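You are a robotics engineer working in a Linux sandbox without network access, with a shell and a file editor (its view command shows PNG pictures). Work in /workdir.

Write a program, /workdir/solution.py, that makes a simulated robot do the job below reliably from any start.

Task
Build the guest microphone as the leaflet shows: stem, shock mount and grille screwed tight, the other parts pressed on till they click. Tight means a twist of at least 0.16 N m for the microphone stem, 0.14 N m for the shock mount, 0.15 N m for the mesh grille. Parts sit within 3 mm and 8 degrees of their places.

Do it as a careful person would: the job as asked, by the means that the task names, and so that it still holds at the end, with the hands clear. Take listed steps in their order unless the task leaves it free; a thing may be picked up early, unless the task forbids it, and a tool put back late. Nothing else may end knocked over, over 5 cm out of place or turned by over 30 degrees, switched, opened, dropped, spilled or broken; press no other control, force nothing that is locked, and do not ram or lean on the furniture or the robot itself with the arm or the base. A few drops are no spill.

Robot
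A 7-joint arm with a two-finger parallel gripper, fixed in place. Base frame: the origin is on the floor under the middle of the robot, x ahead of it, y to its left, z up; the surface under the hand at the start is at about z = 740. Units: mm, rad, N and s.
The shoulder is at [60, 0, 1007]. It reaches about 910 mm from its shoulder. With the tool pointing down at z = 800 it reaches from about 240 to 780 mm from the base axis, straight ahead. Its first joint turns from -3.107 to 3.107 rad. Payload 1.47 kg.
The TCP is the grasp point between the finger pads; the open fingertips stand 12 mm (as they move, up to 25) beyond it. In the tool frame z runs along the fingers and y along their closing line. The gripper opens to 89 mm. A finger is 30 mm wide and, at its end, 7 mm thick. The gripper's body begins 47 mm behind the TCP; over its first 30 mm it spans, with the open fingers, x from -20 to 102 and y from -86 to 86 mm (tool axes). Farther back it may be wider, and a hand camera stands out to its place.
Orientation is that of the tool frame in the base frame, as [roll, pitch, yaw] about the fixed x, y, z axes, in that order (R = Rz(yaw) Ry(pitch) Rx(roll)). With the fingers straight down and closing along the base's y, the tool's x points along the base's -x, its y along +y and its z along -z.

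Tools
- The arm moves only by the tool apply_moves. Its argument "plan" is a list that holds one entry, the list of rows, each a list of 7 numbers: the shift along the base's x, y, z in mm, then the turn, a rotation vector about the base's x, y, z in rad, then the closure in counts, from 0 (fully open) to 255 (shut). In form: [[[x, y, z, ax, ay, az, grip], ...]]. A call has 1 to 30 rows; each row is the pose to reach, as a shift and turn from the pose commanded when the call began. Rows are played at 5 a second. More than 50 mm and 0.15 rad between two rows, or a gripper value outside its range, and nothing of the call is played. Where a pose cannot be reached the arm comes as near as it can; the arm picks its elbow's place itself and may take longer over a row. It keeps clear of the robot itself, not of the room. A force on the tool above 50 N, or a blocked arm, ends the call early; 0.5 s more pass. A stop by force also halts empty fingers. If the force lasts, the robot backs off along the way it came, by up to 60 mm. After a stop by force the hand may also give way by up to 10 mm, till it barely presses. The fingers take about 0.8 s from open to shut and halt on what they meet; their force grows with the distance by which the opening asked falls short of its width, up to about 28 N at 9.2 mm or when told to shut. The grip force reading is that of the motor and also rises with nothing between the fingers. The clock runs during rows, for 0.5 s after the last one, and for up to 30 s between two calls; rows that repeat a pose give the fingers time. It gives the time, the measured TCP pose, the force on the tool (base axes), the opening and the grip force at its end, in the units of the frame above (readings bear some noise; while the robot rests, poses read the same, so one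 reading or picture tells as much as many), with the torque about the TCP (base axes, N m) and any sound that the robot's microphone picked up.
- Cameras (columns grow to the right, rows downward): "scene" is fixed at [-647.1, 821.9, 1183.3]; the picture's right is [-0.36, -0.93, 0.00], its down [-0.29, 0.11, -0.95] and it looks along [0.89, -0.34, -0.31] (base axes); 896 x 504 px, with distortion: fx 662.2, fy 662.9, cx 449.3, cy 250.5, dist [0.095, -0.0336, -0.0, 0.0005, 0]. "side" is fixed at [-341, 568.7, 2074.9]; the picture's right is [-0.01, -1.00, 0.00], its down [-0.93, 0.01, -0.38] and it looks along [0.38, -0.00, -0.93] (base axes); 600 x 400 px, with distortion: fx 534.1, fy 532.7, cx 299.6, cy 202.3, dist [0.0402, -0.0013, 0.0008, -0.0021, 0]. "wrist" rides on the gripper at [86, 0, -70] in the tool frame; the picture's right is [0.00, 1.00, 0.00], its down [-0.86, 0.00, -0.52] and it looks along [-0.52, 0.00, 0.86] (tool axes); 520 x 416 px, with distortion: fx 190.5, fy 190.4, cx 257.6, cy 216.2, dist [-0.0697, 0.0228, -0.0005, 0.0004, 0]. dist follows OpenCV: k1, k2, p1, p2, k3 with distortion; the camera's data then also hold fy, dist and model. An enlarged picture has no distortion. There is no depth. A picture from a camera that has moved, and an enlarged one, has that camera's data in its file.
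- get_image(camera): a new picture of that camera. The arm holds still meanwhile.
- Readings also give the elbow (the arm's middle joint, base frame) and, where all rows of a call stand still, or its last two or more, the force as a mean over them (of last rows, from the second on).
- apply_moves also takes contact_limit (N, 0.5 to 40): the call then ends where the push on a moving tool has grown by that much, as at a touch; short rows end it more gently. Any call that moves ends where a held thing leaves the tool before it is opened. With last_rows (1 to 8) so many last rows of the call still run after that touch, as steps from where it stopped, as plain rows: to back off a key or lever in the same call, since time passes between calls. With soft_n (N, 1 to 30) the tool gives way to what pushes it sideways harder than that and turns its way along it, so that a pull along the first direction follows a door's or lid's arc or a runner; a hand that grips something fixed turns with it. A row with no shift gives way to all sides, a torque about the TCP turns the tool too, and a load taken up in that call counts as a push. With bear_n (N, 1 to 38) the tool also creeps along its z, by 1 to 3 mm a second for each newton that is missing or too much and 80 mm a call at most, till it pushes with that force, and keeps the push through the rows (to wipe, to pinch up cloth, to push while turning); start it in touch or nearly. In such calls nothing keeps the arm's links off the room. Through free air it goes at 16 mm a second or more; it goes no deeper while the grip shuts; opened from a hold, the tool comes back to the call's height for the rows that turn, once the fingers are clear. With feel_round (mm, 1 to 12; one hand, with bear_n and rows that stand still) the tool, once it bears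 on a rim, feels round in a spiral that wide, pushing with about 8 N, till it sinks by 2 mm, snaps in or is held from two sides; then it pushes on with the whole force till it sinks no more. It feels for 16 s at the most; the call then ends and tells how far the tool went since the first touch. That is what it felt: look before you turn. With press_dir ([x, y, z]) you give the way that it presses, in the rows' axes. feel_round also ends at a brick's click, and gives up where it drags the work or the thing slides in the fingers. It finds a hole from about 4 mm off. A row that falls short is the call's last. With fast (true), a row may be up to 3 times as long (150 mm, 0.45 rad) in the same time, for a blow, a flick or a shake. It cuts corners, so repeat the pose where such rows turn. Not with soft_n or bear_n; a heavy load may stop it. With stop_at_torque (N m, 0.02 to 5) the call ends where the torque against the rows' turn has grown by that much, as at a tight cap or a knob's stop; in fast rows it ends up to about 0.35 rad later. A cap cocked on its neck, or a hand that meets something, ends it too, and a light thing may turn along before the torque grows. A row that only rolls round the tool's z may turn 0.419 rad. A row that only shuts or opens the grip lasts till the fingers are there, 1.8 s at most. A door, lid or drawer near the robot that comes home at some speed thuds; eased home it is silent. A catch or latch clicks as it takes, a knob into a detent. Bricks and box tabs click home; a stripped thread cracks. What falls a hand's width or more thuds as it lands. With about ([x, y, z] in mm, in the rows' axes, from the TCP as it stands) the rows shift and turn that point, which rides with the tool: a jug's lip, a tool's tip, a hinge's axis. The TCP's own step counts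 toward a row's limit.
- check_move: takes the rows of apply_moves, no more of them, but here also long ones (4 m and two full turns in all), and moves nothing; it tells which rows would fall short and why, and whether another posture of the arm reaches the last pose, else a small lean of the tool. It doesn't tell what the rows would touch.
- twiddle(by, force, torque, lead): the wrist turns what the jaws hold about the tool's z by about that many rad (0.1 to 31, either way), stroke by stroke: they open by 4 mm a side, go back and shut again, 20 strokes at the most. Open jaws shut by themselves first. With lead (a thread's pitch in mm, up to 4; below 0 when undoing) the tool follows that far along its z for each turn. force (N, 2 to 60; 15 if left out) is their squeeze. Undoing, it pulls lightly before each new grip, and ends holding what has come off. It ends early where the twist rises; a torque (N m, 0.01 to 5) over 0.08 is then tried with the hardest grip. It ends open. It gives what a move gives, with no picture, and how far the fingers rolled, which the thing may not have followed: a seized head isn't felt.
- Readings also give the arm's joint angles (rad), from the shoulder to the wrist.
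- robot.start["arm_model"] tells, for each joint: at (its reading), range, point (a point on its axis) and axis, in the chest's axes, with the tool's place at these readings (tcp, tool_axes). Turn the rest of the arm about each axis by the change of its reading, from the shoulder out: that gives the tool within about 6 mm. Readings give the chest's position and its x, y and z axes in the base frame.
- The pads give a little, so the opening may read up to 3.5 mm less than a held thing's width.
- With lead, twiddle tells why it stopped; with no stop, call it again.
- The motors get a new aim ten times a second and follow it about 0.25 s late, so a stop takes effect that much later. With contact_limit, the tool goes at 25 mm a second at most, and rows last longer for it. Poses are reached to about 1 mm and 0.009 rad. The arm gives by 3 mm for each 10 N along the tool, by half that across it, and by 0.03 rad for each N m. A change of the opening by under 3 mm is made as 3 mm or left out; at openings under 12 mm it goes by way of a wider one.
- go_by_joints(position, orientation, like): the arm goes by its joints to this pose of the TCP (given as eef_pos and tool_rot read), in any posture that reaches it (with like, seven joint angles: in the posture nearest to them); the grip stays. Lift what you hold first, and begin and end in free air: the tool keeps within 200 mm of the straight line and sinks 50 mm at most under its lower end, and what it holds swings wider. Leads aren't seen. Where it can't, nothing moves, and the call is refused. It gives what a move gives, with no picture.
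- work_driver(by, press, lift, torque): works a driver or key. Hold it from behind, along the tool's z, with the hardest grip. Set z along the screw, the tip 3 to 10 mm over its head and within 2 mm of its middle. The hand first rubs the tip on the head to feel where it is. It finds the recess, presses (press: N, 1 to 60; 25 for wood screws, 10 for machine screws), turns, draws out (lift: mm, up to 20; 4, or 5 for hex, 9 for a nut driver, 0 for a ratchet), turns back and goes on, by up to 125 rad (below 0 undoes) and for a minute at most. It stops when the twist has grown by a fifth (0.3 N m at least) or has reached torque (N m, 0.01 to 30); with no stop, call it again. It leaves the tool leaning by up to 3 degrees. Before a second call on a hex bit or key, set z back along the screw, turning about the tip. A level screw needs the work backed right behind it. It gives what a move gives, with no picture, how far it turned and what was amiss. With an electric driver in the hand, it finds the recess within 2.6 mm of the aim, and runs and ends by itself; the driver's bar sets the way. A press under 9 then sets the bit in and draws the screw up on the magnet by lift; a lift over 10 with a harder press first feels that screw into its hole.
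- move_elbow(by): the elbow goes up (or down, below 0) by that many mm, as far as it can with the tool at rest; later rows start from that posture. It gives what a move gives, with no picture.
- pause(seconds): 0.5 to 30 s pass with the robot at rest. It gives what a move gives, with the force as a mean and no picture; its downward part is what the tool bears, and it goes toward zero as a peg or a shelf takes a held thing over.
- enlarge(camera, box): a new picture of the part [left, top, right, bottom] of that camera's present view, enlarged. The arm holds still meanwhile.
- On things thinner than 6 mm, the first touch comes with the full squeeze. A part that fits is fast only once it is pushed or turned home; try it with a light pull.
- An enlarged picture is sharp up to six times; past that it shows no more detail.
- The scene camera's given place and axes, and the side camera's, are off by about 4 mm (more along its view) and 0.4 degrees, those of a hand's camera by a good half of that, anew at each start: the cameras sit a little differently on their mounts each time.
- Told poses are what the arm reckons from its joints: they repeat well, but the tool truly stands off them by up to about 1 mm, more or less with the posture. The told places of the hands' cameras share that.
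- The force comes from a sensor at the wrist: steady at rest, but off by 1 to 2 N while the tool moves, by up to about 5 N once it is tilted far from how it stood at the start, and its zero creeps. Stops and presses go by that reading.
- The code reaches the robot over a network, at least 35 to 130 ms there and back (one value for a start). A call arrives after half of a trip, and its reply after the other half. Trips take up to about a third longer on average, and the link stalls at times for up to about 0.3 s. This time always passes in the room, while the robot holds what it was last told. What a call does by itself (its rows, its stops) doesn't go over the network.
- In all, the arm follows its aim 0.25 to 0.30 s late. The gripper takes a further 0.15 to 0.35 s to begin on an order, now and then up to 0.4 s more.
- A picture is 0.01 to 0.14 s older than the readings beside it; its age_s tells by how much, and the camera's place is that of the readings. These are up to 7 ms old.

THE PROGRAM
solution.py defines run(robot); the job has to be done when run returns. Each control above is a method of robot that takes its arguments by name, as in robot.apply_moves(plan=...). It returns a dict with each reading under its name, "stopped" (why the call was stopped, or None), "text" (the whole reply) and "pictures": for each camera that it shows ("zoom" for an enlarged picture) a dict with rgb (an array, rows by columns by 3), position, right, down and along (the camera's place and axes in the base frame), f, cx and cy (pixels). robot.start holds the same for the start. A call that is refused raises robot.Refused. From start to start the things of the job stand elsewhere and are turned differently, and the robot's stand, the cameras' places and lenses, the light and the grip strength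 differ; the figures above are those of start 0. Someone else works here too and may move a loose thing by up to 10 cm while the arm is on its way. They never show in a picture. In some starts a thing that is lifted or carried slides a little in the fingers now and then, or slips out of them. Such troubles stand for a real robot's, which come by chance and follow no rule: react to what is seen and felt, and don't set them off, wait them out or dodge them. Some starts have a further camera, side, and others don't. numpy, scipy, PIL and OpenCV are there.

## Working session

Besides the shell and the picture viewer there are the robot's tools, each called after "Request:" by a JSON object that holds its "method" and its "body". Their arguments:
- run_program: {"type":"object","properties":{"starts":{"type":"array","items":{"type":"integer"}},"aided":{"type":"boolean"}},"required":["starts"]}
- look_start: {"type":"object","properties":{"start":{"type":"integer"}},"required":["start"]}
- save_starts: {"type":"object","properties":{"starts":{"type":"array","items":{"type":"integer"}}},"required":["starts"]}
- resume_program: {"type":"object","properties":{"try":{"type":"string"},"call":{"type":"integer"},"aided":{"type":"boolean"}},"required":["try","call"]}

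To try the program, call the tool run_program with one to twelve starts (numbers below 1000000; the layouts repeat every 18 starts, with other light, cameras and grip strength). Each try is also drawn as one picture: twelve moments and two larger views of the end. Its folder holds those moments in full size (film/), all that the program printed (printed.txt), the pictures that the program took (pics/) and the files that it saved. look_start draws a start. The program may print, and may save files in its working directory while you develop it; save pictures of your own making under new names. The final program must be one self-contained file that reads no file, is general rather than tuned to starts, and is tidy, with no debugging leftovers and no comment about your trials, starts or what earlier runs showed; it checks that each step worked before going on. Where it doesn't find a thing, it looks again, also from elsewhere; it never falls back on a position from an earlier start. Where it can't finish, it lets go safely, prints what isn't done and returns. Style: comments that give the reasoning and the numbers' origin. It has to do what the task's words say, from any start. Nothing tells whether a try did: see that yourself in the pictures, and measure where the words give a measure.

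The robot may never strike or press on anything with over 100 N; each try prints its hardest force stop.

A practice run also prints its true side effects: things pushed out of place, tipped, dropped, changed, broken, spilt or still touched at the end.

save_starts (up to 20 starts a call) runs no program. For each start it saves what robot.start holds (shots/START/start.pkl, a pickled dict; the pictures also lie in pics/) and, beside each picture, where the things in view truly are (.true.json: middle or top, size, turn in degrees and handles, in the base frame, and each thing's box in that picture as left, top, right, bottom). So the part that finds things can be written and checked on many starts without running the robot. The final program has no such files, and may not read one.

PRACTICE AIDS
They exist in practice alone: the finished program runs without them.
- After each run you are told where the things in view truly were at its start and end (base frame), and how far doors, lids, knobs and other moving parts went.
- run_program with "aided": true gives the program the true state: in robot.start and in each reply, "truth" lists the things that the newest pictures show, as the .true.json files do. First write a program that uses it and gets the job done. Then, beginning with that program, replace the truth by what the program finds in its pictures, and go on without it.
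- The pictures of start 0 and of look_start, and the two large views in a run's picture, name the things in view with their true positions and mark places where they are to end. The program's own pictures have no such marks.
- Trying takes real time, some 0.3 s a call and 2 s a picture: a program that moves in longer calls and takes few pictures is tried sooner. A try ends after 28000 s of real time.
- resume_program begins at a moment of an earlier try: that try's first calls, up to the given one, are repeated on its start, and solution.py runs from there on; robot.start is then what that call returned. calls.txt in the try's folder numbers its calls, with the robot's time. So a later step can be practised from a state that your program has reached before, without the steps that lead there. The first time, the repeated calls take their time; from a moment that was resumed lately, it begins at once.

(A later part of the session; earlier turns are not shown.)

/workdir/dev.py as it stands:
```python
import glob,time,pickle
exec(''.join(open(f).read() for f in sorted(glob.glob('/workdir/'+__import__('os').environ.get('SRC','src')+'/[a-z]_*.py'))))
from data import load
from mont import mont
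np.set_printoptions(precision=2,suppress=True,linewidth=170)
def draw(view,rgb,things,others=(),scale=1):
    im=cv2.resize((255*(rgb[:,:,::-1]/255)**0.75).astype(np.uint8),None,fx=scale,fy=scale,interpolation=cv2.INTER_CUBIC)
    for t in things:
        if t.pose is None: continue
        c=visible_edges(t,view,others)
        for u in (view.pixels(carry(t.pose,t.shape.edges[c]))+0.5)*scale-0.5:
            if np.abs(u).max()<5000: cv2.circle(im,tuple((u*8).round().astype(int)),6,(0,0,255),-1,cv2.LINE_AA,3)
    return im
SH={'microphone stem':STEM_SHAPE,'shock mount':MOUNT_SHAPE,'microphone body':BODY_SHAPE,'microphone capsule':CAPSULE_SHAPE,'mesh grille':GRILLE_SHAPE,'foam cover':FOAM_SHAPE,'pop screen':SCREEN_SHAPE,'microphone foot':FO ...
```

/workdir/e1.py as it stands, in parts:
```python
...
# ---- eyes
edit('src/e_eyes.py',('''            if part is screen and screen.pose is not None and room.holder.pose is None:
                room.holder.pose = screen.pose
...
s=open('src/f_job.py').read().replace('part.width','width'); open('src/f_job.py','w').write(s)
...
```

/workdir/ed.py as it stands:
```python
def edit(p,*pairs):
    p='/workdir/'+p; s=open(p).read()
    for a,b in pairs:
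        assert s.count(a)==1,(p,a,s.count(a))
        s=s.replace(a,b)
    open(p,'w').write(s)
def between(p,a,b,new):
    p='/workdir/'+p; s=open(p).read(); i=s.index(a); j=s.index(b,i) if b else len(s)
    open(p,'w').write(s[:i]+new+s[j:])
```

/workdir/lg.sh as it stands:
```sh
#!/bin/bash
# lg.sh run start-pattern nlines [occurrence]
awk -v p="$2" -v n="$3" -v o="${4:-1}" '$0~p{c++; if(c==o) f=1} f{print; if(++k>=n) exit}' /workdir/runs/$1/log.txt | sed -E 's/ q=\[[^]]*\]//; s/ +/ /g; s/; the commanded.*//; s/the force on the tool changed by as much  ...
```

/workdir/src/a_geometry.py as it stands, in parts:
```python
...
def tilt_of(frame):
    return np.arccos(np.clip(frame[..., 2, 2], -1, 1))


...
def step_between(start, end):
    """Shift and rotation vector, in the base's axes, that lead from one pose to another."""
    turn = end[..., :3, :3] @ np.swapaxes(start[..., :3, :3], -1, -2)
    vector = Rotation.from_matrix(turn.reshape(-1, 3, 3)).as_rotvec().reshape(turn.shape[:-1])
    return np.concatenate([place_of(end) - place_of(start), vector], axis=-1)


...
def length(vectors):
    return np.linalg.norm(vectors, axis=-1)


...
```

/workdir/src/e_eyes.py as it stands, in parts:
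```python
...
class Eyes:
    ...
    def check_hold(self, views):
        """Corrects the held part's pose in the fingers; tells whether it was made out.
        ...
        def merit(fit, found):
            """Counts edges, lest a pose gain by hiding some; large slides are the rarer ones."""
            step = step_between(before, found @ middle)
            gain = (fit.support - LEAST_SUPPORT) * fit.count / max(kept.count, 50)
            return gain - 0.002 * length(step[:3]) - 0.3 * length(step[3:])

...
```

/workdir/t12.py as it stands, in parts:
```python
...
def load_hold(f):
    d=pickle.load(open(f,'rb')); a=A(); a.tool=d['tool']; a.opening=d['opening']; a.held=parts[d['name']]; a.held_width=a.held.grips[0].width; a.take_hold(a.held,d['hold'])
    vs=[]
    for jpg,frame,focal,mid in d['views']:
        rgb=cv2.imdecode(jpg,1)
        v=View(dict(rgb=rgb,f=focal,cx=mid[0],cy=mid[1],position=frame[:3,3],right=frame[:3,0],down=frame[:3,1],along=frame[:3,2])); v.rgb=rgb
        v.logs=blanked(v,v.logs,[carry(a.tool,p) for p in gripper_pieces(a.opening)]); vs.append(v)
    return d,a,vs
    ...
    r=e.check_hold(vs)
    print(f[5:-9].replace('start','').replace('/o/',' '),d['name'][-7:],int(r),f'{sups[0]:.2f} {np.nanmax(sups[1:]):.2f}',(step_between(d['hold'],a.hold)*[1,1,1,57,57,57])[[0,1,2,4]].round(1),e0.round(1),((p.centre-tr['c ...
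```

```bash
cd /workdir; W=175 ./lg.sh 041_start75 "^advance mesh" 200 | grep -v "^ = \|^ spot\|check False 0.00" | awk '!/^ #/ || /TOUCH|bear|stop/' | head -90
```

```text
advance mesh grille cpu=52
inspect mesh grille cpu=52
 inspect True 1.03 mesh grille c=[538.7 -133.2 769.5] tilt=0.8 err=[-0.3 -0.2 0.5] true tilt=0
pick mesh grille cpu=53
approach mesh grille cpu=53
 approach slant=0 lean=1 hold=[0 0 37.56]
 check True 0.69 pic 283 mesh grille c=[538.6 -133.5 769.6] tilt=0.8 err=[-0.4 -0.5 0.6] true tilt=0
insert mesh grille cpu=53
 hold True H0=0.57 H1=0.71 pic 292 moved [-10.91 -0.18 0.28 0.01 -14.28 0 ] mesh grille c=[458.2 102.8 1018 ] tilt=14.3 err=[-4.8 0.8 -1 ] true tilt=1 tool err [-4.8 0.2 1 ]
 check True 0.76 pic 294 foot c=[463.1 129.5 763 ] tilt=0.0 err=[-0.9 -0.5 0 ] true tilt=0 yaw=-91.3/-91.0
 check True 0.78 pic 292 shock mount c=[462.8 101.5 846 ] tilt=0.0 err=[-1.2 -0.5 0 ] true tilt=0
 check True 0.67 pic 292 body c=[462.9 101.7 889.5] tilt=0.0 err=[-1.1 -0.3 -0.5] true tilt=0
 check True 0.66 pic 292 capsule c=[462.2 102 940 ] tilt=0.0 err=[-1.8 0 0 ] true tilt=0
SETBACK in insert: it has shifted in the fingers
SETBACK in advance: it has shifted in the fingers
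back_off cpu=54
advance mesh grille cpu=54
insert mesh grille cpu=54
 hold True H0=0.66 H1=0.74 pic 299 moved [0.11 -0.07 0.25 0.03 -0.43 0.01] mesh grille c=[462.2 102.4 1018.4] tilt=0.4 err=[-3.8 0.4 -1.6] true tilt=14 tool err [-4.1 0.4 0.6]
 check True 0.78 pic 301 foot c=[463.2 129.8 763 ] tilt=0.0 err=[-0.8 -0.2 0 ] true tilt=0 yaw=-91.1/-91.0
 check True 0.82 pic 299 shock mount c=[463 101.6 846 ] tilt=0.0 err=[-1 -0.4 0 ] true tilt=0
 check True 0.67 pic 299 body c=[463.3 101.7 889.5] tilt=0.0 err=[-0.7 -0.3 -0.5] true tilt=0
 check True 0.35 pic 299 capsule c=[462.6 101.8 940 ] tilt=0.0 err=[-1.4 -0.2 0 ] true tilt=0
 hold True H0=0.70 H1=0.75 pic 303 moved [-0.24 0.12 -0.18 0 -0.23 0 ] mesh grille c=[462.9 101.6 985.1] tilt=0.4 err=[-4.1 0.6 -1.9] true tilt=14 tool err [-4.5 0.3 0.8]
 check True 0.79 pic 303 shock mount c=[462.9 101.7 846 ] tilt=0.0 err=[-1.1 -0.3 0 ] true tilt=0
 check True 0.58 pic 303 body c=[463 101.8 889.5] tilt=0.0 err=[-1 -0.2 -0.5] true tilt=0
 #307 t=489.9 n=25 [-0.12 0.28 -36.45 0 0 0 255 ] {'contact_limit': 3.5} -> [464.0, 101.3, 993.6] w=42.0 F=[-0.5, -0.5, 0.4] Mz=0.03 stopped in row 4: TOUCH
 #308 t=492.2 n=7 [0 0 0 0 0 0 255.] {'bear_n': 4, 'soft_n': 1} -> [464.0, 101.4, 993.5] w=42.0 F=[-0.2, -0.6, 3.1] Mz=0.01 
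 #310 t=505.2 n=7 [0 0 0 0 0 0 255.] {'bear_n': 8, 'feel_round': 4} -> [460.1, 100.1, 969.8] w=42.0 F=[0.2, -0.1, 0.6] Mz=0.02 stopped in row 7: it sank and bears again, or is
SETBACK in insert: it did not go on
SETBACK in advance: it did not go on
back_off cpu=55
advance mesh grille cpu=55
park mesh grille cpu=55
 hold True H0=0.49 H1=0.65 pic 316 moved [-8.13 0.1 -1.13 -0.02 -11.17 -0.01] mesh grille c=[503.3 -107.6 836.6] tilt=11.7 err=[-3.7 6.4 -3.4] true tilt=10 tool err [-8 -0.3 1
 #319 t=521.8 n=10 [-0.09 0.31 -14.34 0 0 0 255 ] {'contact_limit': 3.5} -> [506.0, -111.8, 788.9] w=42.0 F=[-0.3, -0.2, -0.1] Mz=0.03 stopped in row 7: TOUCH
 TRUTH mesh grille [509.0, -117.0, 775.0] -> [514.0, -125.0, 769.0] tilt 0 at #320
advance mesh grille cpu=56
survey cpu=56
 correction [-1.33 0.17 4.25 0 0 0 ]
inspect mesh grille cpu=73
 inspect True 1.04 mesh grille c=[513.9 -125.5 769.8] tilt=0.4 err=[-0.1 -0.5 0.8] true tilt=0
pick mesh grille cpu=75
approach mesh grille cpu=75
 approach slant=0 lean=0 hold=[0 0 37.56]
 check True 0.66 pic 351 mesh grille c=[513.8 -125.7 769.8] tilt=0.4 err=[-0.2 -0.7 0.8] true tilt=0
insert mesh grille cpu=75
 hold True H0=0.55 H1=0.70 pic 361 moved [-10.8 -0.09 1.39 0.03 -14.57 0 ] mesh grille c=[458.5 100 1016.7] tilt=14.8 err=[-5.5 -3 -1.3] true tilt=0 tool err [-6.2 0.7 1.3]
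 check True 0.81 pic 363 foot c=[463.3 129.8 763 ] tilt=0.0 err=[-0.7 -0.2 0 ] true tilt=0 yaw=-91.2/-91.0
 check True 0.81 pic 361 shock mount c=[463 101.5 846 ] tilt=0.0 err=[-1 -0.5 0 ] true tilt=0
 check True 0.66 pic 361 body c=[462.9 101.8 889.5] tilt=0.0 err=[-1.1 -0.2 -0.5] true tilt=0
 check True 0.63 pic 361 capsule c=[462.4 101.6 940 ] tilt=0.0 err=[-1.6 -0.4 0 ] true tilt=0
SETBACK in insert: it has shifted in the fingers
SETBACK in advance: it has shifted in the fingers
back_off cpu=76
advance mesh grille cpu=76
insert mesh grille cpu=76
 hold True H0=0.69 H1=0.75 pic 368 moved [0.06 0.16 0.14 0.01 -0.27 0 ] mesh grille c=[462.8 101.9 1017.9] tilt=0.4 err=[-5.2 -1.1 -3.1] true tilt=15 tool err [-5.9 0.1 1.7]
 check True 0.82 pic 370 foot c=[463.5 129.7 763 ] tilt=0.0 err=[-0.5 -0.3 0 ] true tilt=0 yaw=-91.1/-91.0
 check True 0.82 pic 368 shock mount c=[463.2 101.4 846 ] tilt=0.0 err=[-0.8 -0.6 0 ] true tilt=0
 check True 0.67 pic 368 body c=[463.4 101.6 889.5] tilt=0.0 err=[-0.6 -0.4 -0.5] true tilt=0
 check True 0.42 pic 368 capsule c=[461.7 101.4 940 ] tilt=0.0 err=[-2.3 -0.6 0 ] true tilt=0
 hold True H0=0.71 H1=0.77 pic 372 moved [-0.16 0.08 -0.11 0.01 -0.18 0 ] mesh grille c=[461.4 101.2 985.9] tilt=0.2 err=[-4.6 -1.8 -3.1] true tilt=15 tool err [-5.5 0.9 1.7]
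 check True 0.73 pic 372 shock mount c=[463.1 101.6 846 ] tilt=0.0 err=[-0.9 -0.4 0 ] true tilt=0
 check True 0.59 pic 372 body c=[463.1 101.8 889.5] tilt=0.0 err=[-0.9 -0.2 -0.5] true tilt=0
 #376 t=600.3 n=25 [-0.2 -0.47 -36.52 0 0 0 255 ] {'contact_limit': 3.5} -> [463.9, 102.7, 994.2] w=42.9 F=[0.1, -0.3, -0.2] Mz=0.03 stopped in row 3: TOUCH
 #377 t=602.3 n=7 [0 0 0 0 0 0 255.] {'bear_n': 4, 'soft_n': 1} -> [463.7, 102.5, 994.1] w=42.9 F=[0.1, -0.1, 3.6] Mz=0.03 
 #379 t=614.7 n=7 [0 0 0 0 0 0 255.] {'bear_n': 8, 'feel_round': 4} -> [461.1, 100.2, 966.9] w=42.9 F=[0.1, 0.3, 0.0] Mz=0.01 stopped in row 7: it sank and bears again, or is 
 inserted over_seat=9.5
screw mesh grille cpu=77
 TRUTH mesh grille [467.0, 101.0, 958.0] -> [464.0, 102.0, 948.0] tilt 0 at #381
 check True 0.33 pic 386 mesh grille c=[460.8 100 953.4] tilt=0.6 err=[-3.2 -2 5.4] true tilt=0
SETBACK in screw: it is not to be seen on its place
SETBACK in advance: it is not to be seen on its place
back_off cpu=77
advance mesh grille cpu=77
survey cpu=77
 correction [-1.33 0.17 4.25 0 0 0 ]
inspect mesh grille cpu=99
 on_seat True [0.63 0.63 0.31 0.3 0.23 0.2 0.23 0.22 0.21 0.2 0.23 0.2 ]
 inspect True 0.96 mesh grille c=[463.5 101.7 949.7] tilt=0.3 err=[-0.5 -0.3 1.7] true tilt=0
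screw mesh grille cpu=101
 check True 0.66 pic 417 mesh grille c=[463.6 102.1 949.9] tilt=0.4 err=[-0.4 0.1 1.9] true tilt=0
 #424 t=685.1 n=8 [0 0 -0.46 0 0 -2.9 255 ] {'stop_at_torque': 0.08} -> [464.0, 101.4, 963.3] w=42.3 F=[-2.9, 1.4, 3.1] Mz=0.02 
 #425 t=687.1 n=7 [0 0 -0.44 0 0 -2.76 255 ] {'stop_at_torque': 0.08} -> [464.6, 101.8, 963.0] w=42.3 F=[-1.7, 1.8, 2.3] Mz=0.02 
 #432 t=700.1 n=8 [0 0 -0.46 0 0 -2.9 255 ] {'stop_at_torque': 0.08} -> [464.2, 101.1, 961.7] w=42.9 F=[-1.0, 1.4, 1.3] Mz=0.02 
 #433 t=702.6 n=7 [0 0 -0.44 0 0 -2.76 255 ] {'stop_at_torque': 0.08} -> [464.6, 101.4, 961.3] w=42.9 F=[-2.4, 1.3, 3.3] Mz=0.04 
```

```bash
cd /workdir; cat > t25.py <<'EOF'
from t12 import *
import sys
ims=[]
for f in sys.argv[1:]:
    d,a,vs=load_hold(f); p=a.held
    for v in vs:
        ims.append(draw(v,v.rgb,[p]))
    e=Eyes.__new__(Eyes); e.arm=a; del sups[:]; e.check_hold(vs); print(np.array(sups),step_between(d['hold'],a.hold))
    ims.append(draw(vs[-1],vs[-1].rgb,[p]))
w=max(i.shape[1] for i in ims);h=max(i.shape[0] for i in ims)
ims=[cv2.copyMakeBorder(i,0,h-i.shape[0],0,w-i.shape[1],0) for i in ims]
while len(ims)%3: ims.append(ims[0]*0)
cv2.imwrite('v/a.jpg',np.vstack([np.hstack(ims[k:k+3]) for k in range(0,len(ims),3)]))
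EOF
python t25.py runs/041_start75/o/0292_hold.pkl
```

```text
[0.56 0.59 0.45 0.52 0.71 0.57 0.55 0.42 0.3  0.29] [-10.88  -0.18   0.25   0.    -0.25  -0.  ]
```

View /workdir/v/a.jpg

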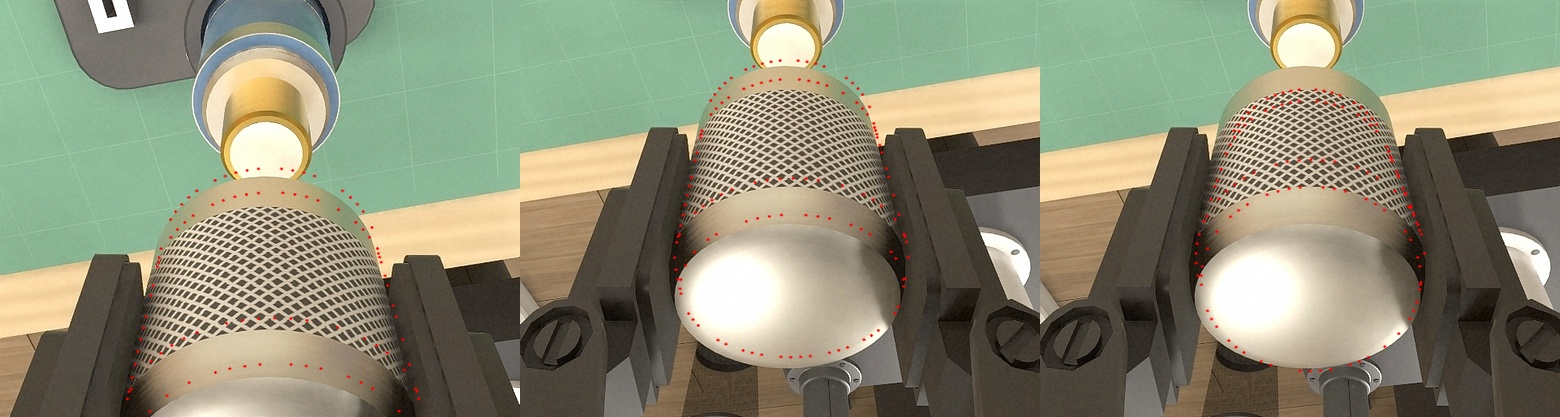

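```bash
cd /workdir; python - <<'EOF'
import re,glob,numpy as np
np.set_printoptions(precision=1,suppress=True,linewidth=200)
def vec(s): return np.array([float(x) for x in re.split(r'[ ,]+',s.strip()) if x])
n=0
for f in sorted(glob.glob('runs/0[2-9]*/log.txt')):
    if int(f[5:8])<23 or 31<=int(f[5:8])<=39: continue
    sl=''
    for l in open(f):
        if 'approach slant' in l: sl=re.search(r'slant=(\S+)',l)[1]
        if l.startswith('  hold') and 'tool err [' in l and 'moved' in l:
            n+=1; m=vec(re.search(r'moved \[(.*?)\]',l)[1]); e=vec(re.search(r'tool err \[(.*?)\]',l)[1]); t=float(re.search(r' tilt=(\S+)',l)[1]); tt=float(re.search(r'true tilt=(\S+)',l)[1])
            if abs(m[4])>3 or abs(t-tt)>3.5 or np.abs(m[:3]).max()>4 or np.abs(e).max()>4 or 'False' in l:
                print(f[5:-8],re.search(r'pic (\d+)',l)[1],re.search(r'\] (\D+?) c=',l)[1][-7:],'sl',sl,' '.join(l.split()[1:4]),m[[0,2,4]],'err',e,t,tt)
print(n)
EOF
```

```text
024_start3 362 m cover sl 0 True H0=0.28 H1=0.50 [ -9.8  11.4 -14.9] err [-2.1 -1.  13.7] 15.2 0.0
024_start3 365 m cover sl 0 True H0=0.42 H1=0.46 [-0.2 -0.1 -0. ] err [-2.3 -1.  13.6] 15.2 0.0
024_start3 370 m cover sl 0 True H0=0.41 H1=0.52 [0.5 0.4 0. ] err [-2.3  0.1 13.9] 0.3 16.0
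024_start3 374 m cover sl 0 True H0=0.40 H1=0.50 [0.2 0.1 0. ] err [-2.9 -0.6 14.2] 0.2 15.0
024_start3 437 m cover sl 90 True H0=0.28 H1=0.54 [ 6.2  3.  20.2] err [ 3.   0.  -8.7] 20.1 2.0
024_start3 440 m cover sl 90 True H0=0.49 H1=0.52 [ 0.1  0.1 -0. ] err [ 3.   0.1 -8.6] 20.1 2.0
024_start3 445 m cover sl 90 True H0=0.40 H1=0.42 [ 0.2  0.2 -0.1] err [ 3.4  0.7 -9.5] 0.2 22.0
024_start3 449 m cover sl 90 True H0=0.48 H1=0.52 [ 0.3  0.3 -0.1] err [ 3.5  0.7 -8.7] 0.3 20.0
024_start7 469 m cover sl 0 True H0=0.29 H1=0.48 [ -2.5  -1.3 -13.4] err [ 4.7 -0.7  0.8] 13.7 1.0
024_start7 472 m cover sl 0 True H0=0.49 H1=0.52 [-0.1 -0.1  0. ] err [ 4.6 -0.7  0.8] 13.6 1.0
024_start7 477 m cover sl 0 True H0=0.47 H1=0.48 [-0.1 -0.1 -0. ] err [ 4.3 -0.6  0.6] 0.2 14.0
024_start7 481 m cover sl 0 True H0=0.41 H1=0.41 [0.4 0.4 0. ] err [4.7 0.2 0.2] 0.3 14.0
028_start37 220 ne body sl 65 True H0=0.25 H1=0.73 [11.8 25.4 13.1] err [ 2.2 -1.3  9.5] 13.1 1.0
028_start37 227 ne body sl 65 True H0=0.73 H1=0.74 [-0.3 -0.3  0.2] err [ 3.2 -0.7  9.4] 0.5 11.0
028_start37 231 ne body sl 65 True H0=0.71 H1=0.72 [0.3 0.3 0.2] err [ 3.  -1.5  9.5] 0.2 12.0
028_start37 242 ne body sl 65 True H0=0.69 H1=0.73 [-1.6 -1.5 -0. ] err [ 0.5 -0.3  7.6] 0.2 6.0
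028_start37 467 m cover sl 0 True H0=0.51 H1=0.53 [-1.2 -1.  -0. ] err [-3.8  0.4  4.2] 11.4 13.0
028_start37 489 m cover sl 0 True H0=0.61 H1=0.68 [ 1.9  1.8 -0. ] err [-3.  -0.6  2.5] 14.1 8.0
028_start42 210 ne stem sl 65 True H0=0.57 H1=0.67 [-2.4 -1.4 -3. ] err [ 0.6 -0.5 -0.9] 2.9 3.0
028_start44 361 m cover sl 0 True H0=0.03 H1=0.46 [11.9  8.8  3.7] err [ 11.3  -0.9 -29.6] 2.5 0.0
028_start44 366 m cover sl 0 False H0=0.10 H1=0.27 [0. 0. 0.] err [ 223.6  116.4 -280.6] 0.1 0.0
028_start44 368 m cover sl 0 False H0=0.13 H1=0.27 [0. 0. 0.] err [ 223.6  116.4 -280.6] 0.1 0.0
028_start45 287 capsule sl 90 True H0=0.74 H1=0.83 [0.4 0.5 0.1] err [0.4 0.2 0.6] 0.2 4.0
028_start45 291 capsule sl 90 True H0=0.75 H1=0.78 [-0.1 -0.1  0.1] err [0.4 0.7 0.4] 0.2 4.0
028_start48 377 m cover sl 0 True H0=0.38 H1=0.68 [-1.1  8.9 -0.5] err [ 0.8 -0.6  3.1] 0.6 0.0
029_start50 313  grille sl 0 True H0=0.47 H1=0.64 [ 1.2 10.5 -0.5] err [ 2.2  0.7 -1.2] 0.1 0.0
029_start52 133 k mount sl 0 True H0=0.44 H1=0.82 [ 0.5  7.6 -0.6] err [ 0.2  0.1 -0.5] 0.4 1.0
030_start51 510  screen sl 0 True H0=0.60 H1=0.62 [4.  1.9 0.1] err [ 3.3  0.2 -7.5] 0.1 1.0
030_start51 514  screen sl 0 True H0=0.66 H1=0.66 [-0.1 -0.1  0. ] err [ 2.9  0.4 -7.1] 0.1 1.0
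030_start51 547  screen sl 0 True H0=0.55 H1=0.53 [-1.7 -0.8  0. ] err [ 2.9  0.2 -7.9] 0.1 0.0
030_start51 551  screen sl 0 True H0=0.62 H1=0.68 [-0.   0.2 -0.2] err [ 2.5  0.8 -7.4] 0.3 0.0
030_start51 584  screen sl 0 True H0=0.39 H1=0.67 [-7.1  6.  -1.3] err [ 1.  -0.  -1.4] 1.2 1.0
030_start53 213 ne body sl 65 True H0=0.38 H1=0.72 [1.5 6.2 0.1] err [-1.9 -0.4  0.6] 0.4 1.0
040_start66 246 ne body sl 65 True H0=0.60 H1=0.68 [-0.2 -0.2 -0. ] err [-1.2 -0.  -2.1] 0.3 4.0
040_start67 462 m cover sl 0 True H0=0.59 H1=0.63 [ 0.   5.2 -0. ] err [-0.7  1.2  2.4] 0.4 0.0
040_start67 591  screen sl 20 True H0=0.29 H1=0.66 [-17.9  16.8  -6.7] err [ 1.9 -1.4 -1.3] 6.6 6.0
040_start68 103 ne stem sl 90 True H0=0.49 H1=0.66 [ 0.8 -2.  -5.4] err [ 0.7 -0.   0.9] 95.5 94.0
040_start70 209 ne body sl 90 True H0=0.59 H1=0.87 [ 0.9  6.3 -3.8] err [-0.  -1.7  0.3] 3.9 4.0
040_start70 396  screen sl 10 True H0=0.70 H1=0.76 [ 0.8  4.5 -0. ] err [-1.5  1.  -1.3] 0.1 0.0
040_start71 412 m cover sl 0 True H0=0.65 H1=0.65 [-2.3 -2.  -0. ] err [ 6.6  0.  -1.6] 19.3 14.0
040_start71 415 m cover sl 0 True H0=0.50 H1=0.60 [-3.5  2.4 -0. ] err [ 4.1 -0.5  1.5] 0.0 8.0
040_start71 419 m cover sl 0 True H0=0.48 H1=0.59 [0.2 0.2 0. ] err [ 3.6 -0.1  1. ] 0.1 8.0
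041_start73 368 m cover sl 0 True H0=0.64 H1=0.69 [0.1 4.9 0. ] err [-0.6  0.1  2.4] 0.3 0.0
041_start74 234 ne body sl 65 True H0=0.39 H1=0.66 [-0.2  7.5  0.4] err [-0.4  0.7  1. ] 0.3 1.0
041_start75 292  grille sl 0 True H0=0.57 H1=0.71 [-10.9   0.3 -14.3] err [-4.8  0.2  1. ] 14.3 1.0
041_start75 299  grille sl 0 True H0=0.66 H1=0.74 [ 0.1  0.2 -0.4] err [-4.1  0.4  0.6] 0.4 14.0
041_start75 303  grille sl 0 True H0=0.70 H1=0.75 [-0.2 -0.2 -0.2] err [-4.5  0.3  0.8] 0.4 14.0
041_start75 316  grille sl 0 True H0=0.49 H1=0.65 [ -8.1  -1.1 -11.2] err [-8.  -0.3  1.5] 11.7 10.0
041_start75 361  grille sl 0 True H0=0.55 H1=0.70 [-10.8   1.4 -14.6] err [-6.2  0.7  1.3] 14.8 0.0
041_start75 368  grille sl 0 True H0=0.69 H1=0.75 [ 0.1  0.1 -0.3] err [-5.9  0.1  1.7] 0.4 15.0
041_start75 372  grille sl 0 True H0=0.71 H1=0.77 [-0.2 -0.1 -0.2] err [-5.5  0.9  1.7] 0.2 15.0
041_start76 454 m cover sl 10 True H0=0.69 H1=0.70 [0.3 5.6 0. ] err [-0.7  0.3  1.2] 7.1 9.0
041_start79 415 m cover sl 0 False H0=0.06 H1=0.29 [0. 0. 0.] err [ 163.  -72. -266.] 0.1 0.0
041_start79 419 m cover sl 0 False H0=0.11 H1=0.20 [0. 0. 0.] err [ 162.9  -72.2 -306. ] 0.2 0.0
582
```

```bash
cd /workdir; python - <<'EOF'
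from ed import *
edit('src/e_eyes.py',
("""            \"\"\"Counts edges, lest a pose gain by hiding some; large slides are the rarer ones.\"\"\"""",
"""            \"\"\"Counts edges, lest a pose gain by hiding some. Long slides are the rarer ones, and
            swings of over 0.15 rad rarer still.\"\"\""""),
("gain - 0.002 * length(step[:3]) - 0.3 * length(step[3:])","gain - 0.002 * length(step[:3]) - 5 * length(step[3:]) ** 2"))
EOF
cat > t26.py <<'EOF'
from t12 import *
fs=[f for f in sorted(glob.glob('runs/0[2-9]*/o/*_hold.pkl')) if not 31<=int(f[5:8])<=39 and int(f[5:8])>=int(sys.argv[2])][int(sys.argv[1])::2]
n=0
for f in fs:
    d,a,vs=load_hold(f); p=a.held; tr=d['truth']
    if tr is None: continue
    e=Eyes.__new__(Eyes); e.arm=a; del sups[:]
    e0=(p.centre-tr['centre'])@a.tool[:3,:3]; r=e.check_hold(vs); e1=(p.centre-tr['centre'])@a.tool[:3,:3]; n+=1
    m=(step_between(d['hold'],a.hold)*[1,1,1,57,57,57]); t=np.degrees(tilt_of(p.pose))
    if abs(m[4])>3 or length(m[:3])>4 or length(e1)>4.5 or abs(t-tr['tilt'])>3.5 or not r:
        print(f[5:-9].replace('start','').replace('/o/',' '),d['name'][-7:],int(r),f'{sups[0]:.2f} {np.nanmax(sups[1:]):.2f}',m[[0,2,4]].round(1),e0.round(0),e1.round(1),f"{t:.0f}/{tr['tilt']}",flush=True)
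print(n)
EOF
(python t26.py 0 28 > o0.txt & python t26.py 1 28 > o1.txt; wait); sort o0.txt o1.txt | sed -E 's/ +/ /g'
```

```text
028_37 0220 ne body 1 0.25 0.72 [5.8 6.7 0.2] [-4. -1. -7.] [ 1.8 -1.3 -0. ] 0/1
028_37 0227 ne body 1 0.73 0.73 [-0.3 -0.3 0.2] [ 4. -1. 10.] [ 3.2 -0.7 9.4] 1/11
028_37 0231 ne body 1 0.71 0.71 [0.3 0.3 0.2] [ 3. -2. 9.] [ 3. -1.5 9.5] 0/12
028_37 0242 ne body 1 0.67 0.73 [-3. -6.8 -3.9] [ 2. -0. 9.] [ 1.1 -0.2 4.8] 4/6
028_37 0467 m cover 1 0.49 0.50 [-1.1 -1. -0. ] [-3. 0. 5.] [-3.8 0.4 4.3] 11/13
028_37 0489 m cover 1 0.60 0.66 [ 1.5 2.2 -0. ] [-5. -0. 1.] [-3.4 -0.6 2.9] 14/8
028_42 0206 ne stem 1 0.57 0.66 [-0.4 0. -3.3] [ 1. -0. -4.] [ 1.3 -1. -1.7] 3/4
028_42 0210 ne stem 1 0.57 0.67 [-2.4 -1.4 -3. ] [ 2. -1. -1.] [ 0.6 -0.5 -0.9] 3/3
028_44 0361 m cover 1 0.03 0.41 [ 9.9 9.5 -0.3] [ 1. -1. -39.] [ 11.3 -0.9 -29. ] 2/0
028_44 0366 m cover 0 0.10 0.29 [0. 0. 0.] [ 224. 116. -281.] [ 223.6 116.4 -280.6] 0/0
028_44 0368 m cover 0 0.13 0.30 [0. 0. 0.] [ 224. 116. -281.] [ 223.6 116.4 -280.6] 0/0
028_45 0287 capsule 1 0.73 0.82 [0.4 0.5 0.1] [-0. -0. 0.] [0.4 0.2 0.6] 0/4
028_45 0291 capsule 1 0.75 0.77 [-0.1 -0.1 0.1] [0. 0. 0.] [0.4 0.7 0.4] 0/4
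028_48 0377 m cover 1 0.35 0.61 [-0.5 8.8 -0.9] [ 2. -0. -6.] [ 1.6 -0.6 3.1] 1/0
029_50 0313 grille 1 0.44 0.64 [-0.1 12.1 -0.3] [ 1. 0. -12.] [0.9 0.7 0.4] 0/0
029_52 0133 k mount 1 0.44 0.82 [-0.2 8.2 -0.7] [-0. 0. -8.] [-0.4 0.1 0.1] 1/1
030_51 0510 screen 1 0.60 0.60 [ 0.2 10.1 0. ] [-1. -0. -9.] [-0.5 0.2 0.7] 0/1
030_51 0514 screen 1 0.65 0.65 [-0.1 -0.1 0. ] [ 3. 0. -7.] [ 2.9 0.4 -7.1] 0/1
030_51 0547 screen 1 0.55 0.54 [-1.7 -0.8 0. ] [ 5. -0. -7.] [ 2.9 0.1 -7.9] 0/0
030_51 0551 screen 1 0.62 0.67 [-0. 0.2 -0.2] [ 2. 0. -8.] [ 2.5 0.8 -7.4] 0/0
030_51 0584 screen 1 0.39 0.67 [-3.9 -0.7 -1.3] [ 6. 0. -7.] [ 4.2 -0.1 -8. ] 1/1
030_53 0213 ne body 1 0.38 0.70 [3.7 4.1 0.1] [-3. 0. -6.] [ 0.3 -0.4 -1.6] 0/1
040_66 0246 ne body 1 0.59 0.67 [-0.2 -0.3 -0. ] [-1. -0. -2.] [-1.2 -0. -2.1] 0/4
040_67 0297 ne body 1 0.34 0.57 [ 3.4 3.6 -0.3] [-1. -0. -7.] [ 2.3 -0.4 -3.5] 0/0
040_67 0462 m cover 1 0.58 0.62 [ 0. 5.3 -0. ] [-1. 1. -3.] [-0.7 1.2 2.4] 0/0
040_67 0591 screen 1 0.29 0.66 [-17.9 16.8 -6.7] [ 7. -1. -14.] [ 1.9 -1.4 -1.3] 7/6
040_68 0103 ne stem 1 0.49 0.65 [ 1.6 -2.2 -3.9] [ 0. 1. -0.] [ 1.6 0. -0.1] 94/94
040_70 0209 ne body 1 0.59 0.87 [ 0.9 6.3 -3.8] [-1. -1. -3.] [-0. -1.7 0.3] 4/4
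040_70 0396 screen 1 0.69 0.75 [ 0.7 4.5 -0. ] [-2. 1. -6.] [-1.4 1. -1.3] 0/0
040_71 0412 m cover 1 0.65 0.64 [-2.3 -2. -0. ] [9. 0. 0.] [ 6.6 0. -1.6] 19/14
040_71 0415 m cover 1 0.49 0.60 [-3.5 2.4 -0. ] [ 8. -1. -1.] [ 4.1 -0.4 1.5] 0/8
040_71 0419 m cover 1 0.47 0.57 [0.3 0.3 0. ] [ 3. -0. 1.] [ 3.6 -0. 1.1] 0/8
041_73 0368 m cover 1 0.63 0.68 [0.1 4.9 0. ] [-1. 0. -2.] [-0.6 0.1 2.4] 0/0
041_74 0234 ne body 1 0.39 0.65 [-0.4 7.6 0.4] [-0. -0. -6.] [-0.6 0.7 1.1] 0/1
041_75 0299 grille 1 0.65 0.74 [ 0.1 0.2 -0.4] [-4. 0. 0.] [-4.2 0.4 0.5] 0/14
041_75 0303 grille 1 0.70 0.76 [-0.2 -0.2 -0.2] [-4. 0. 1.] [-4.5 0.3 0.8] 0/14
041_75 0316 grille 1 0.51 0.64 [ 0.3 0.4 -0.2] [-4. -0. 1.] [-3.6 -0.5 1.5] 1/10
041_75 0368 grille 1 0.69 0.74 [ 0. 0.1 -0.3] [-6. -0. 2.] [-6. 0.2 1.7] 0/15
041_75 0372 grille 1 0.71 0.77 [-0.2 -0.1 -0.2] [-5. 1. 2.] [-5.5 0.9 1.7] 0/15
041_76 0454 m cover 1 0.68 0.70 [0.3 5.6 0. ] [-1. 0. -4.] [-0.7 0.3 1.2] 7/9
041_79 0415 m cover 0 0.06 0.29 [0. 0. 0.] [ 163. -72. -266.] [ 163. -72. -266.] 0/0
041_79 0419 m cover 0 0.11 0.15 [0. 0. 0.] [ 163. -72. -306.] [ 162.9 -72.2 -306. ] 0/0
247
247
```

```bash
cd /workdir; for s in 73 76 77 79; do echo == $s; W=165 ./lg.sh 041_start$s "^advance foam" 400 | awk '/^advance pop/{exit} !/^ #/ || /TOUCH|stop/' | grep -v "^ = \|^ spot\|check False 0.00\|check.*body\|^approach\|^inspect\|^SETBACK in adv" | head -32; done
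```

```text
== 73
advance foam cover cpu=59
 inspect True 1.17 foam cover c=[470.1 476.3 772.9] tilt=9.0 err=[1.1 0.3 -0.1] true tilt=9
pick foam cover cpu=60
 approach slant=0 lean=9 hold=[0 0 51.23]
 check True 0.65 pic 359 foam cover c=[470.7 476 772.9] tilt=9.0 err=[1.7 0 -0.1] true tilt=9
 #364 t=588.7 n=4 [0 0 6 0 0 0 111.74] {'contact_limit': 6} -> [473.2, 478.8, 796.8] w=49.6 F=[1.3, -0.9, 0.5] Mz=-0.05 stopped in row 2: the held thing left the too
SETBACK in pick: the pads no longer feel it
back_off cpu=61
 #365 t=589.6 n=4 [0 0 6 0 0 0 111.74] {'contact_limit': 6} -> [473.5, 478.9, 798.8] w=53.6 F=[1.3, -0.9, 0.4] Mz=-0.05 stopped in row 2: the held thing left the too
advance foam cover cpu=61
insert foam cover cpu=61
 hold True H0=0.64 H1=0.69 pic 368 moved [0.05 -0.01 4.87 0 0.02 0 ] foam cover c=[292.5 506.7 1036.6] tilt=0.3 err=[-0.5 -0.3 -2.4] true tilt=0 tool err [-0.6 0.1 2
 check True 0.64 pic 370 foot c=[274.7 527.8 763 ] tilt=0.0 err=[0.7 1.8 0 ] true tilt=0 yaw=-45.6/-45.0
 check True 0.49 pic 368 mesh grille c=[294.4 507 944.5] tilt=0.0 err=[1.4 1 -0.5] true tilt=0
 hold True H0=0.55 H1=0.55 pic 372 moved [0.26 0.03 0.23 -0.01 0.01 0 ] foam cover c=[295.7 506.9 1008.7] tilt=0.4 err=[0.7 -0.1 -2.3] true tilt=0 tool err [0.6 0.3 
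 check True 0.41 pic 372 mesh grille c=[294.3 507.3 944.5] tilt=0.0 err=[1.3 1.3 -0.5] true tilt=0
 #376 t=601.1 n=17 [-0.14 0.76 -16.63 0 0 0 111.74] {'contact_limit': 2.5} -> [294.3, 506.8, 1022.4] w=47.6 F=[0.9, -0.4, 0.9] Mz=-0.01 stopped in row 9: TOUCH
 TRUTH foam cover [294.0, 507.0, 997.0] -> [293.0, 506.0, 955.0] tilt 0 at #377
 inserted over_seat=2.0
press foam cover cpu=62
 check True 0.78 pic 382 foam cover c=[295 507.2 955.3] tilt=0.1 err=[2 1.2 0.3] true tilt=0
 #384 t=612.9 n=9 [-0.04 0.45 -13.37 0 0.01 0 255 ] {'contact_limit': 3.5} -> [295.2, 507.1, 1008.1] w=0.0 F=[1.2, -0.5, 1.3] Mz=-0.01 stopped in row 8: TOUCH
 check True 0.77 pic 388 foam cover c=[295.2 507 953.6] tilt=0.2 err=[2.2 1 -0.4] true tilt=0
== 76
advance foam cover cpu=94
 inspect True 1.18 foam cover c=[290.4 -10 771.5] tilt=7.1 err=[-0.6 0 -1.5] true tilt=8
pick foam cover cpu=95
 approach slant=10 lean=3 hold=[7.29 0 50.6 ]
 check True 0.59 pic 446 foam cover c=[290.6 -10 771.5] tilt=7.1 err=[-0.4 0 -1.5] true tilt=8
 #451 t=710.7 n=4 [0 0 6 0 0 0 111.74] {'contact_limit': 6} -> [289.9, -11.2, 800.4] w=52.0 F=[0.1, -0.1, 1.3] Mz=-0.01 stopped in row 4: the held thing left the too
SETBACK in pick: the pads no longer feel it
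back_off cpu=96
 hold True H0=0.69 H1=0.70 pic 454 moved [0.33 0.05 5.61 0 0.03 0 ] foam cover c=[290.4 -9.6 810.8] tilt=7.1 err=[-0.6 -0.6 -1.2] true tilt=9 tool err [-0.7 0.3 1.2]
advance foam cover cpu=96
insert foam cover cpu=96
 hold True H0=0.61 H1=0.66 pic 457 moved [-0.37 -0.09 -0.32 0.01 0.03 -0.01] foam cover c=[461.3 250.5 1042.4] tilt=0.2 err=[-0.7 -0.5 -0.6] true tilt=2 tool err [-0
 check True 0.67 pic 459 foot c=[462.7 277.5 763 ] tilt=0.0 err=[-1.3 -0.5 0 ] true tilt=0 yaw=-91.6/-91.0
 check True 0.50 pic 457 mesh grille c=[462.1 249.5 944.5] tilt=0.0 err=[-0.9 -0.5 -0.5] true tilt=0
 hold True H0=0.55 H1=0.59 pic 461 moved [0.19 -0.2 0.15 0.01 0.01 -0.01] foam cover c=[462.5 248.6 1007.8] tilt=0.2 err=[-0.5 -0.4 -1.2] true tilt=2 tool err [-0.3 
 check True 0.45 pic 461 mesh grille c=[462.3 249.7 944.5] tilt=0.0 err=[-0.7 -0.3 -0.5] true tilt=0
 #465 t=725.3 n=18 [0.94 0.32 -17.34 0.01 0 0 111.74] {'contact_limit': 2.5} -> [463.2, 251.6, 1022.0] w=50.8 F=[-0.1, 0.3, 0.4] Mz=-0.03 stopped in row 10: TOUCH
 TRUTH foam cover [463.0, 249.0, 995.0] -> [463.0, 250.0, 955.0] tilt 0 at #466
 inserted over_seat=2.0
press foam cover cpu=97
 check True 0.78 pic 471 foam cover c=[462.6 250.4 954.6] tilt=0.0 err=[-0.4 0.4 -0.4] true tilt=0
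 #473 t=737.4 n=9 [-0.03 0.51 -12.19 0 0 0 255 ] {'contact_limit': 3.5} -> [462.5, 250.6, 1008.1] w=0.0 F=[0.0, 0.1, 0.9] Mz=-0.01 stopped in row 9: TOUCH
 check True 0.78 pic 477 foam cover c=[462.7 250 953.4] tilt=0.0 err=[-0.3 0 -0.6] true tilt=0
== 77
advance foam cover cpu=58
 inspect True 1.16 foam cover c=[346.2 194.3 772.3] tilt=8.4 err=[0.2 2.3 -0.7] true tilt=9
pick foam cover cpu=60
 approach slant=0 lean=8 hold=[0 0 51.23]
 check True 0.55 pic 380 foam cover c=[345.9 194.2 772.4] tilt=8.4 err=[-0.1 2.2 -0.6] true tilt=9
insert foam cover cpu=60
 hold True H0=0.60 H1=0.64 pic 389 moved [-0.14 0.01 -0.14 0 0.01 -0.01] foam cover c=[326.8 471.8 1041.7] tilt=0.1 err=[-0.2 1.8 -0.3] true tilt=1 tool err [1.8 0.5
 check True 0.71 pic 391 foot c=[306.4 492.5 763 ] tilt=0.0 err=[-0.6 0.5 0 ] true tilt=0 yaw=-46.2/-46.0
 check True 0.45 pic 389 mesh grille c=[326.4 472.6 944.5] tilt=0.0 err=[-0.6 1.6 -0.5] true tilt=0
 hold True H0=0.52 H1=0.54 pic 393 moved [-0.14 -0.19 -0.13 0.01 0 -0.01] foam cover c=[326.4 472.4 1008.9] tilt=0.2 err=[-0.6 1.4 -0.1] true tilt=1 tool err [1.5 -0
 check True 0.32 pic 393 mesh grille c=[326.5 473.7 944.5] tilt=0.0 err=[-0.5 2.7 -0.5] true tilt=0
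 #397 t=598.1 n=18 [-0.64 -0.06 -17.54 0 0 0 111.74] {'contact_limit': 2.5} -> [326.5, 474.7, 1018.5] w=50.0 F=[0.4, 0.1, 0.7] Mz=0.01 stopped in row 8: TOUCH
 TRUTH foam cover [328.0, 472.0, 996.0] -> [330.0, 475.0, 986.0] tilt 10 at #398
 inserted over_seat=2.0
press foam cover cpu=61
 check False 0.14 pic 403 foam cover c=[326.5 473.7 955.1] tilt=0.0 err=[-3.5 -1.3 -28.9] true tilt=10
SETBACK in press: it is not to be seen on its place
back_off cpu=61
advance foam cover cpu=61
 on_seat True [0.56 0.56 0.57 0.58 0.54 0.55 0.22 0.38 0.56 0.25 0.22 0.13]
 inspect True 1.16 foam cover c=[329 476.3 983.2] tilt=9.8 err=[-1 1.3 -0.8] true tilt=10
press foam cover cpu=63
 check True 0.67 pic 418 foam cover c=[328.6 476.1 984 ] tilt=9.8 err=[-1.4 1.1 0 ] true tilt=10
 #420 t=626.4 n=29 [0.49 0.21 -42.3 0 0 0 255 ] {'contact_limit': 3.5} -> [325.2, 472.2, 1038.8] w=0.0 F=[0.1, 0.3, 0.9] Mz=0.0 stopped in row 6: TOUCH
 TRUTH foam cover [329.0, 474.0, 977.0] -> [327.0, 472.0, 953.0] tilt 0 at #425
 check True 0.74 pic 428 foam cover c=[326 472.9 953.6] tilt=0.1 err=[-1 0.9 -0.4] true tilt=0
== 79
advance foam cover cpu=65
 inspect True 1.20 foam cover c=[304.1 351.1 773.8] tilt=0.2 err=[1.1 1.1 -1.2] true tilt=0
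pick foam cover cpu=66
 approach slant=0 lean=0 hold=[0 0 51.23]
 check True 0.64 pic 406 foam cover c=[303.8 351.1 773.9] tilt=0.2 err=[0.8 1.1 -1.1] true tilt=0
 TRUTH foam cover [303.0, 350.0, 775.0] -> [324.0, 367.0, 775.0] tilt 0 at #407
 TRUTH foam cover [324.0, 367.0, 775.0] -> [358.0, 396.0, 775.0] tilt 0 at #408
insert foam cover cpu=67
 hold False H0=0.06 H1=0.29 pic 415 moved [0 0 0 0 0 0.] foam cover c=[256.9 543.1 1040.8] tilt=0.1 err=[-101.1 147.1 265.8] true tilt=0 tool err [163 -72 -266.]
SETBACK in insert: it does not sit in the fingers as it was taken
back_off cpu=69
 hold False H0=0.11 H1=0.20 pic 419 moved [0 0 0 0 0 0.] foam cover c=[256.8 543.4 1080.7] tilt=0.2 err=[-101.2 147.4 305.7] true tilt=0 tool err [162.9 -72.2 -306 ]
advance foam cover cpu=70
 on_seat False [0.11 0.13 0.13 0.14 0.11 0.09 0.11 0.12 0.13 0.11 0.14 0.12]
 inspect False 0.19 foam cover c=[256.8 543.4 1080.7] tilt=0.2 err=[-101.2 147.4 305.7] true tilt=0
survey cpu=72
 correction [-2.55 -2.61 -0.96 0 0 0 ]
 inspect True 1.29 foam cover c=[358.5 397.4 773.6] tilt=0.4 err=[0.5 1.4 -1.4] true tilt=0
pick foam cover cpu=93
 approach slant=0 lean=0 hold=[0 0 51.23]
 check True 0.66 pic 459 foam cover c=[358.6 397.6 773.6] tilt=0.4 err=[0.6 1.6 -1.4] true tilt=0
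insert foam cover cpu=93
 hold True H0=0.57 H1=0.65 pic 468 moved [-0.2 -0.03 -0.21 0 0.03 -0.01] foam cover c=[255.9 542.3 1041.4] tilt=0.5 err=[-0.1 1.3 -1.6] true tilt=0 tool err [1.2 -0.
 check True 0.65 pic 470 foot c=[236.9 562.4 763 ] tilt=0.0 err=[-0.1 0.4 0 ] true tilt=0 yaw=-45.8/-46.0
 check True 0.53 pic 468 mesh grille c=[256.8 542.8 944.5] tilt=0.0 err=[-0.2 0.8 -0.5] true tilt=0
 hold True H0=0.53 H1=0.59 pic 472 moved [-0.31 -0.02 -0.31 0 0.02 -0.01] foam cover c=[257.4 543 1008.8] tilt=0.4 err=[-0.6 1 -1.2] true tilt=1 tool err [0.7 -0.9 1
 check True 0.38 pic 472 mesh grille c=[256.9 542.2 944.5] tilt=0.0 err=[-0.1 0.2 -0.5] true tilt=0
 #476 t=704.7 n=18 [-0.13 0.45 -17.05 0 0.01 0 111.74] {'contact_limit': 2.5} -> [256.6, 544.0, 1017.4] w=50.4 F=[1.0, 0.6, 2.0] Mz=-0.01 stopped in row 8: TOUCH
 TRUTH foam cover [257.0, 542.0, 996.0] -> [257.0, 542.0, 955.0] tilt 0 at #477
 inserted over_seat=2.0
press foam cover cpu=94
 check True 0.74 pic 482 foam cover c=[256.8 543.1 954.6] tilt=0.1 err=[-0.2 1.1 -0.4] true tilt=0
```

```bash
cd /workdir; grep -n "#46[7-9] \|#47[0-2] " runs/040_start67/log.txt | sed -E 's/ q=\[[^]]*\]//; s/ +/ /g' | cut -c1-200; sed -n '465,473p' runs/040_start67/calls.txt | cut -c1-140; grep -n "#38[0-5] " runs/040_start71/log.txt | sed -E 's/ q=\[[^]]*\]//; s/ +/ /g' | cut -c1-200
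```

```text
506: #468 t=777.5 n=3 [ 0.02 0.55 -8.63 -0. 0. -0. 111.74] -> [220.9, 502.8, 1028.9] w=48.8 F=[-0.3, -0.3, -0.3] Mz=-0.01 
507: #469 t=778.8 n=3 [ -0.48 -0.35 -0.23 0. -0. -0. 111.74] -> [220.9, 502.8, 1029.0] w=48.8 F=[0.0, -0.5, -0.4] Mz=-0.01 
508: #470 t=781.2 n=18 [ -0.48 -0.35 -17.33 0. -0. -0. 111.74] {'contact_limit': 2.5} -> [220.1, 502.0, 1022.8] w=48.8 F=[0.0, -0.2, 0.7] Mz=0.0 stopped in row 9: the force on the tool changed by as m
510: #471 t=782.7 n=1 [ 0. 0. 0. 0. 0. 0. 60.17] -> [220.1, 502.0, 1022.8] w=67.6 F=[0.1, -0.2, 0.1] Mz=0.0 thud 
512: #472 t=784.1 n=4 [-0.12 -0.09 70. 0. 0. 0. 60.17] -> [219.6, 502.3, 1092.4] w=67.6 F=[-0.1, -0.1, -0.1] Mz=-0.01 
465 775.7 s apply_moves
466 775.8 s enlarge
467 775.9 s enlarge
468 777.5 s apply_moves
469 778.8 s apply_moves
470 781.2 s apply_moves
471 782.7 s apply_moves
472 784.1 s apply_moves
473 785.8 s apply_moves
412: #381 t=590.3 n=3 [ 0.47 0.01 -8.85 0. 0.01 -0. 111.74] -> [289.4, 503.3, 1022.1] w=50.4 F=[0.4, 0.0, 0.3] Mz=0.0 
413: #382 t=591.5 n=3 [ -0.53 0.31 0.75 -0. -0. -0. 111.74] -> [288.7, 504.1, 1023.7] w=50.4 F=[0.3, -0.5, -0.1] Mz=0.0 
414: #383 t=593.6 n=18 [ 0.17 -0.49 -17.85 0. -0.01 -0. 111.74] {'contact_limit': 2.5} -> [288.9, 503.5, 1016.6] w=50.4 F=[0.0, -0.9, 2.8] Mz=0.0 stopped in row 9: the held thing left the tool; the co
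416: #384 t=595.0 n=1 [ 0. 0. 0. 0. 0. 0. 60.17] -> [289.1, 503.4, 1016.4] w=67.7 F=[0.2, -0.3, 0.3] Mz=0.0 
417: #385 t=596.4 n=4 [-0.77 -0.1 70. 0. 0. 0. 60.17] -> [288.4, 503.6, 1086.5] w=67.7 F=[-0.3, -0.4, -0.2] Mz=-0.01 
```

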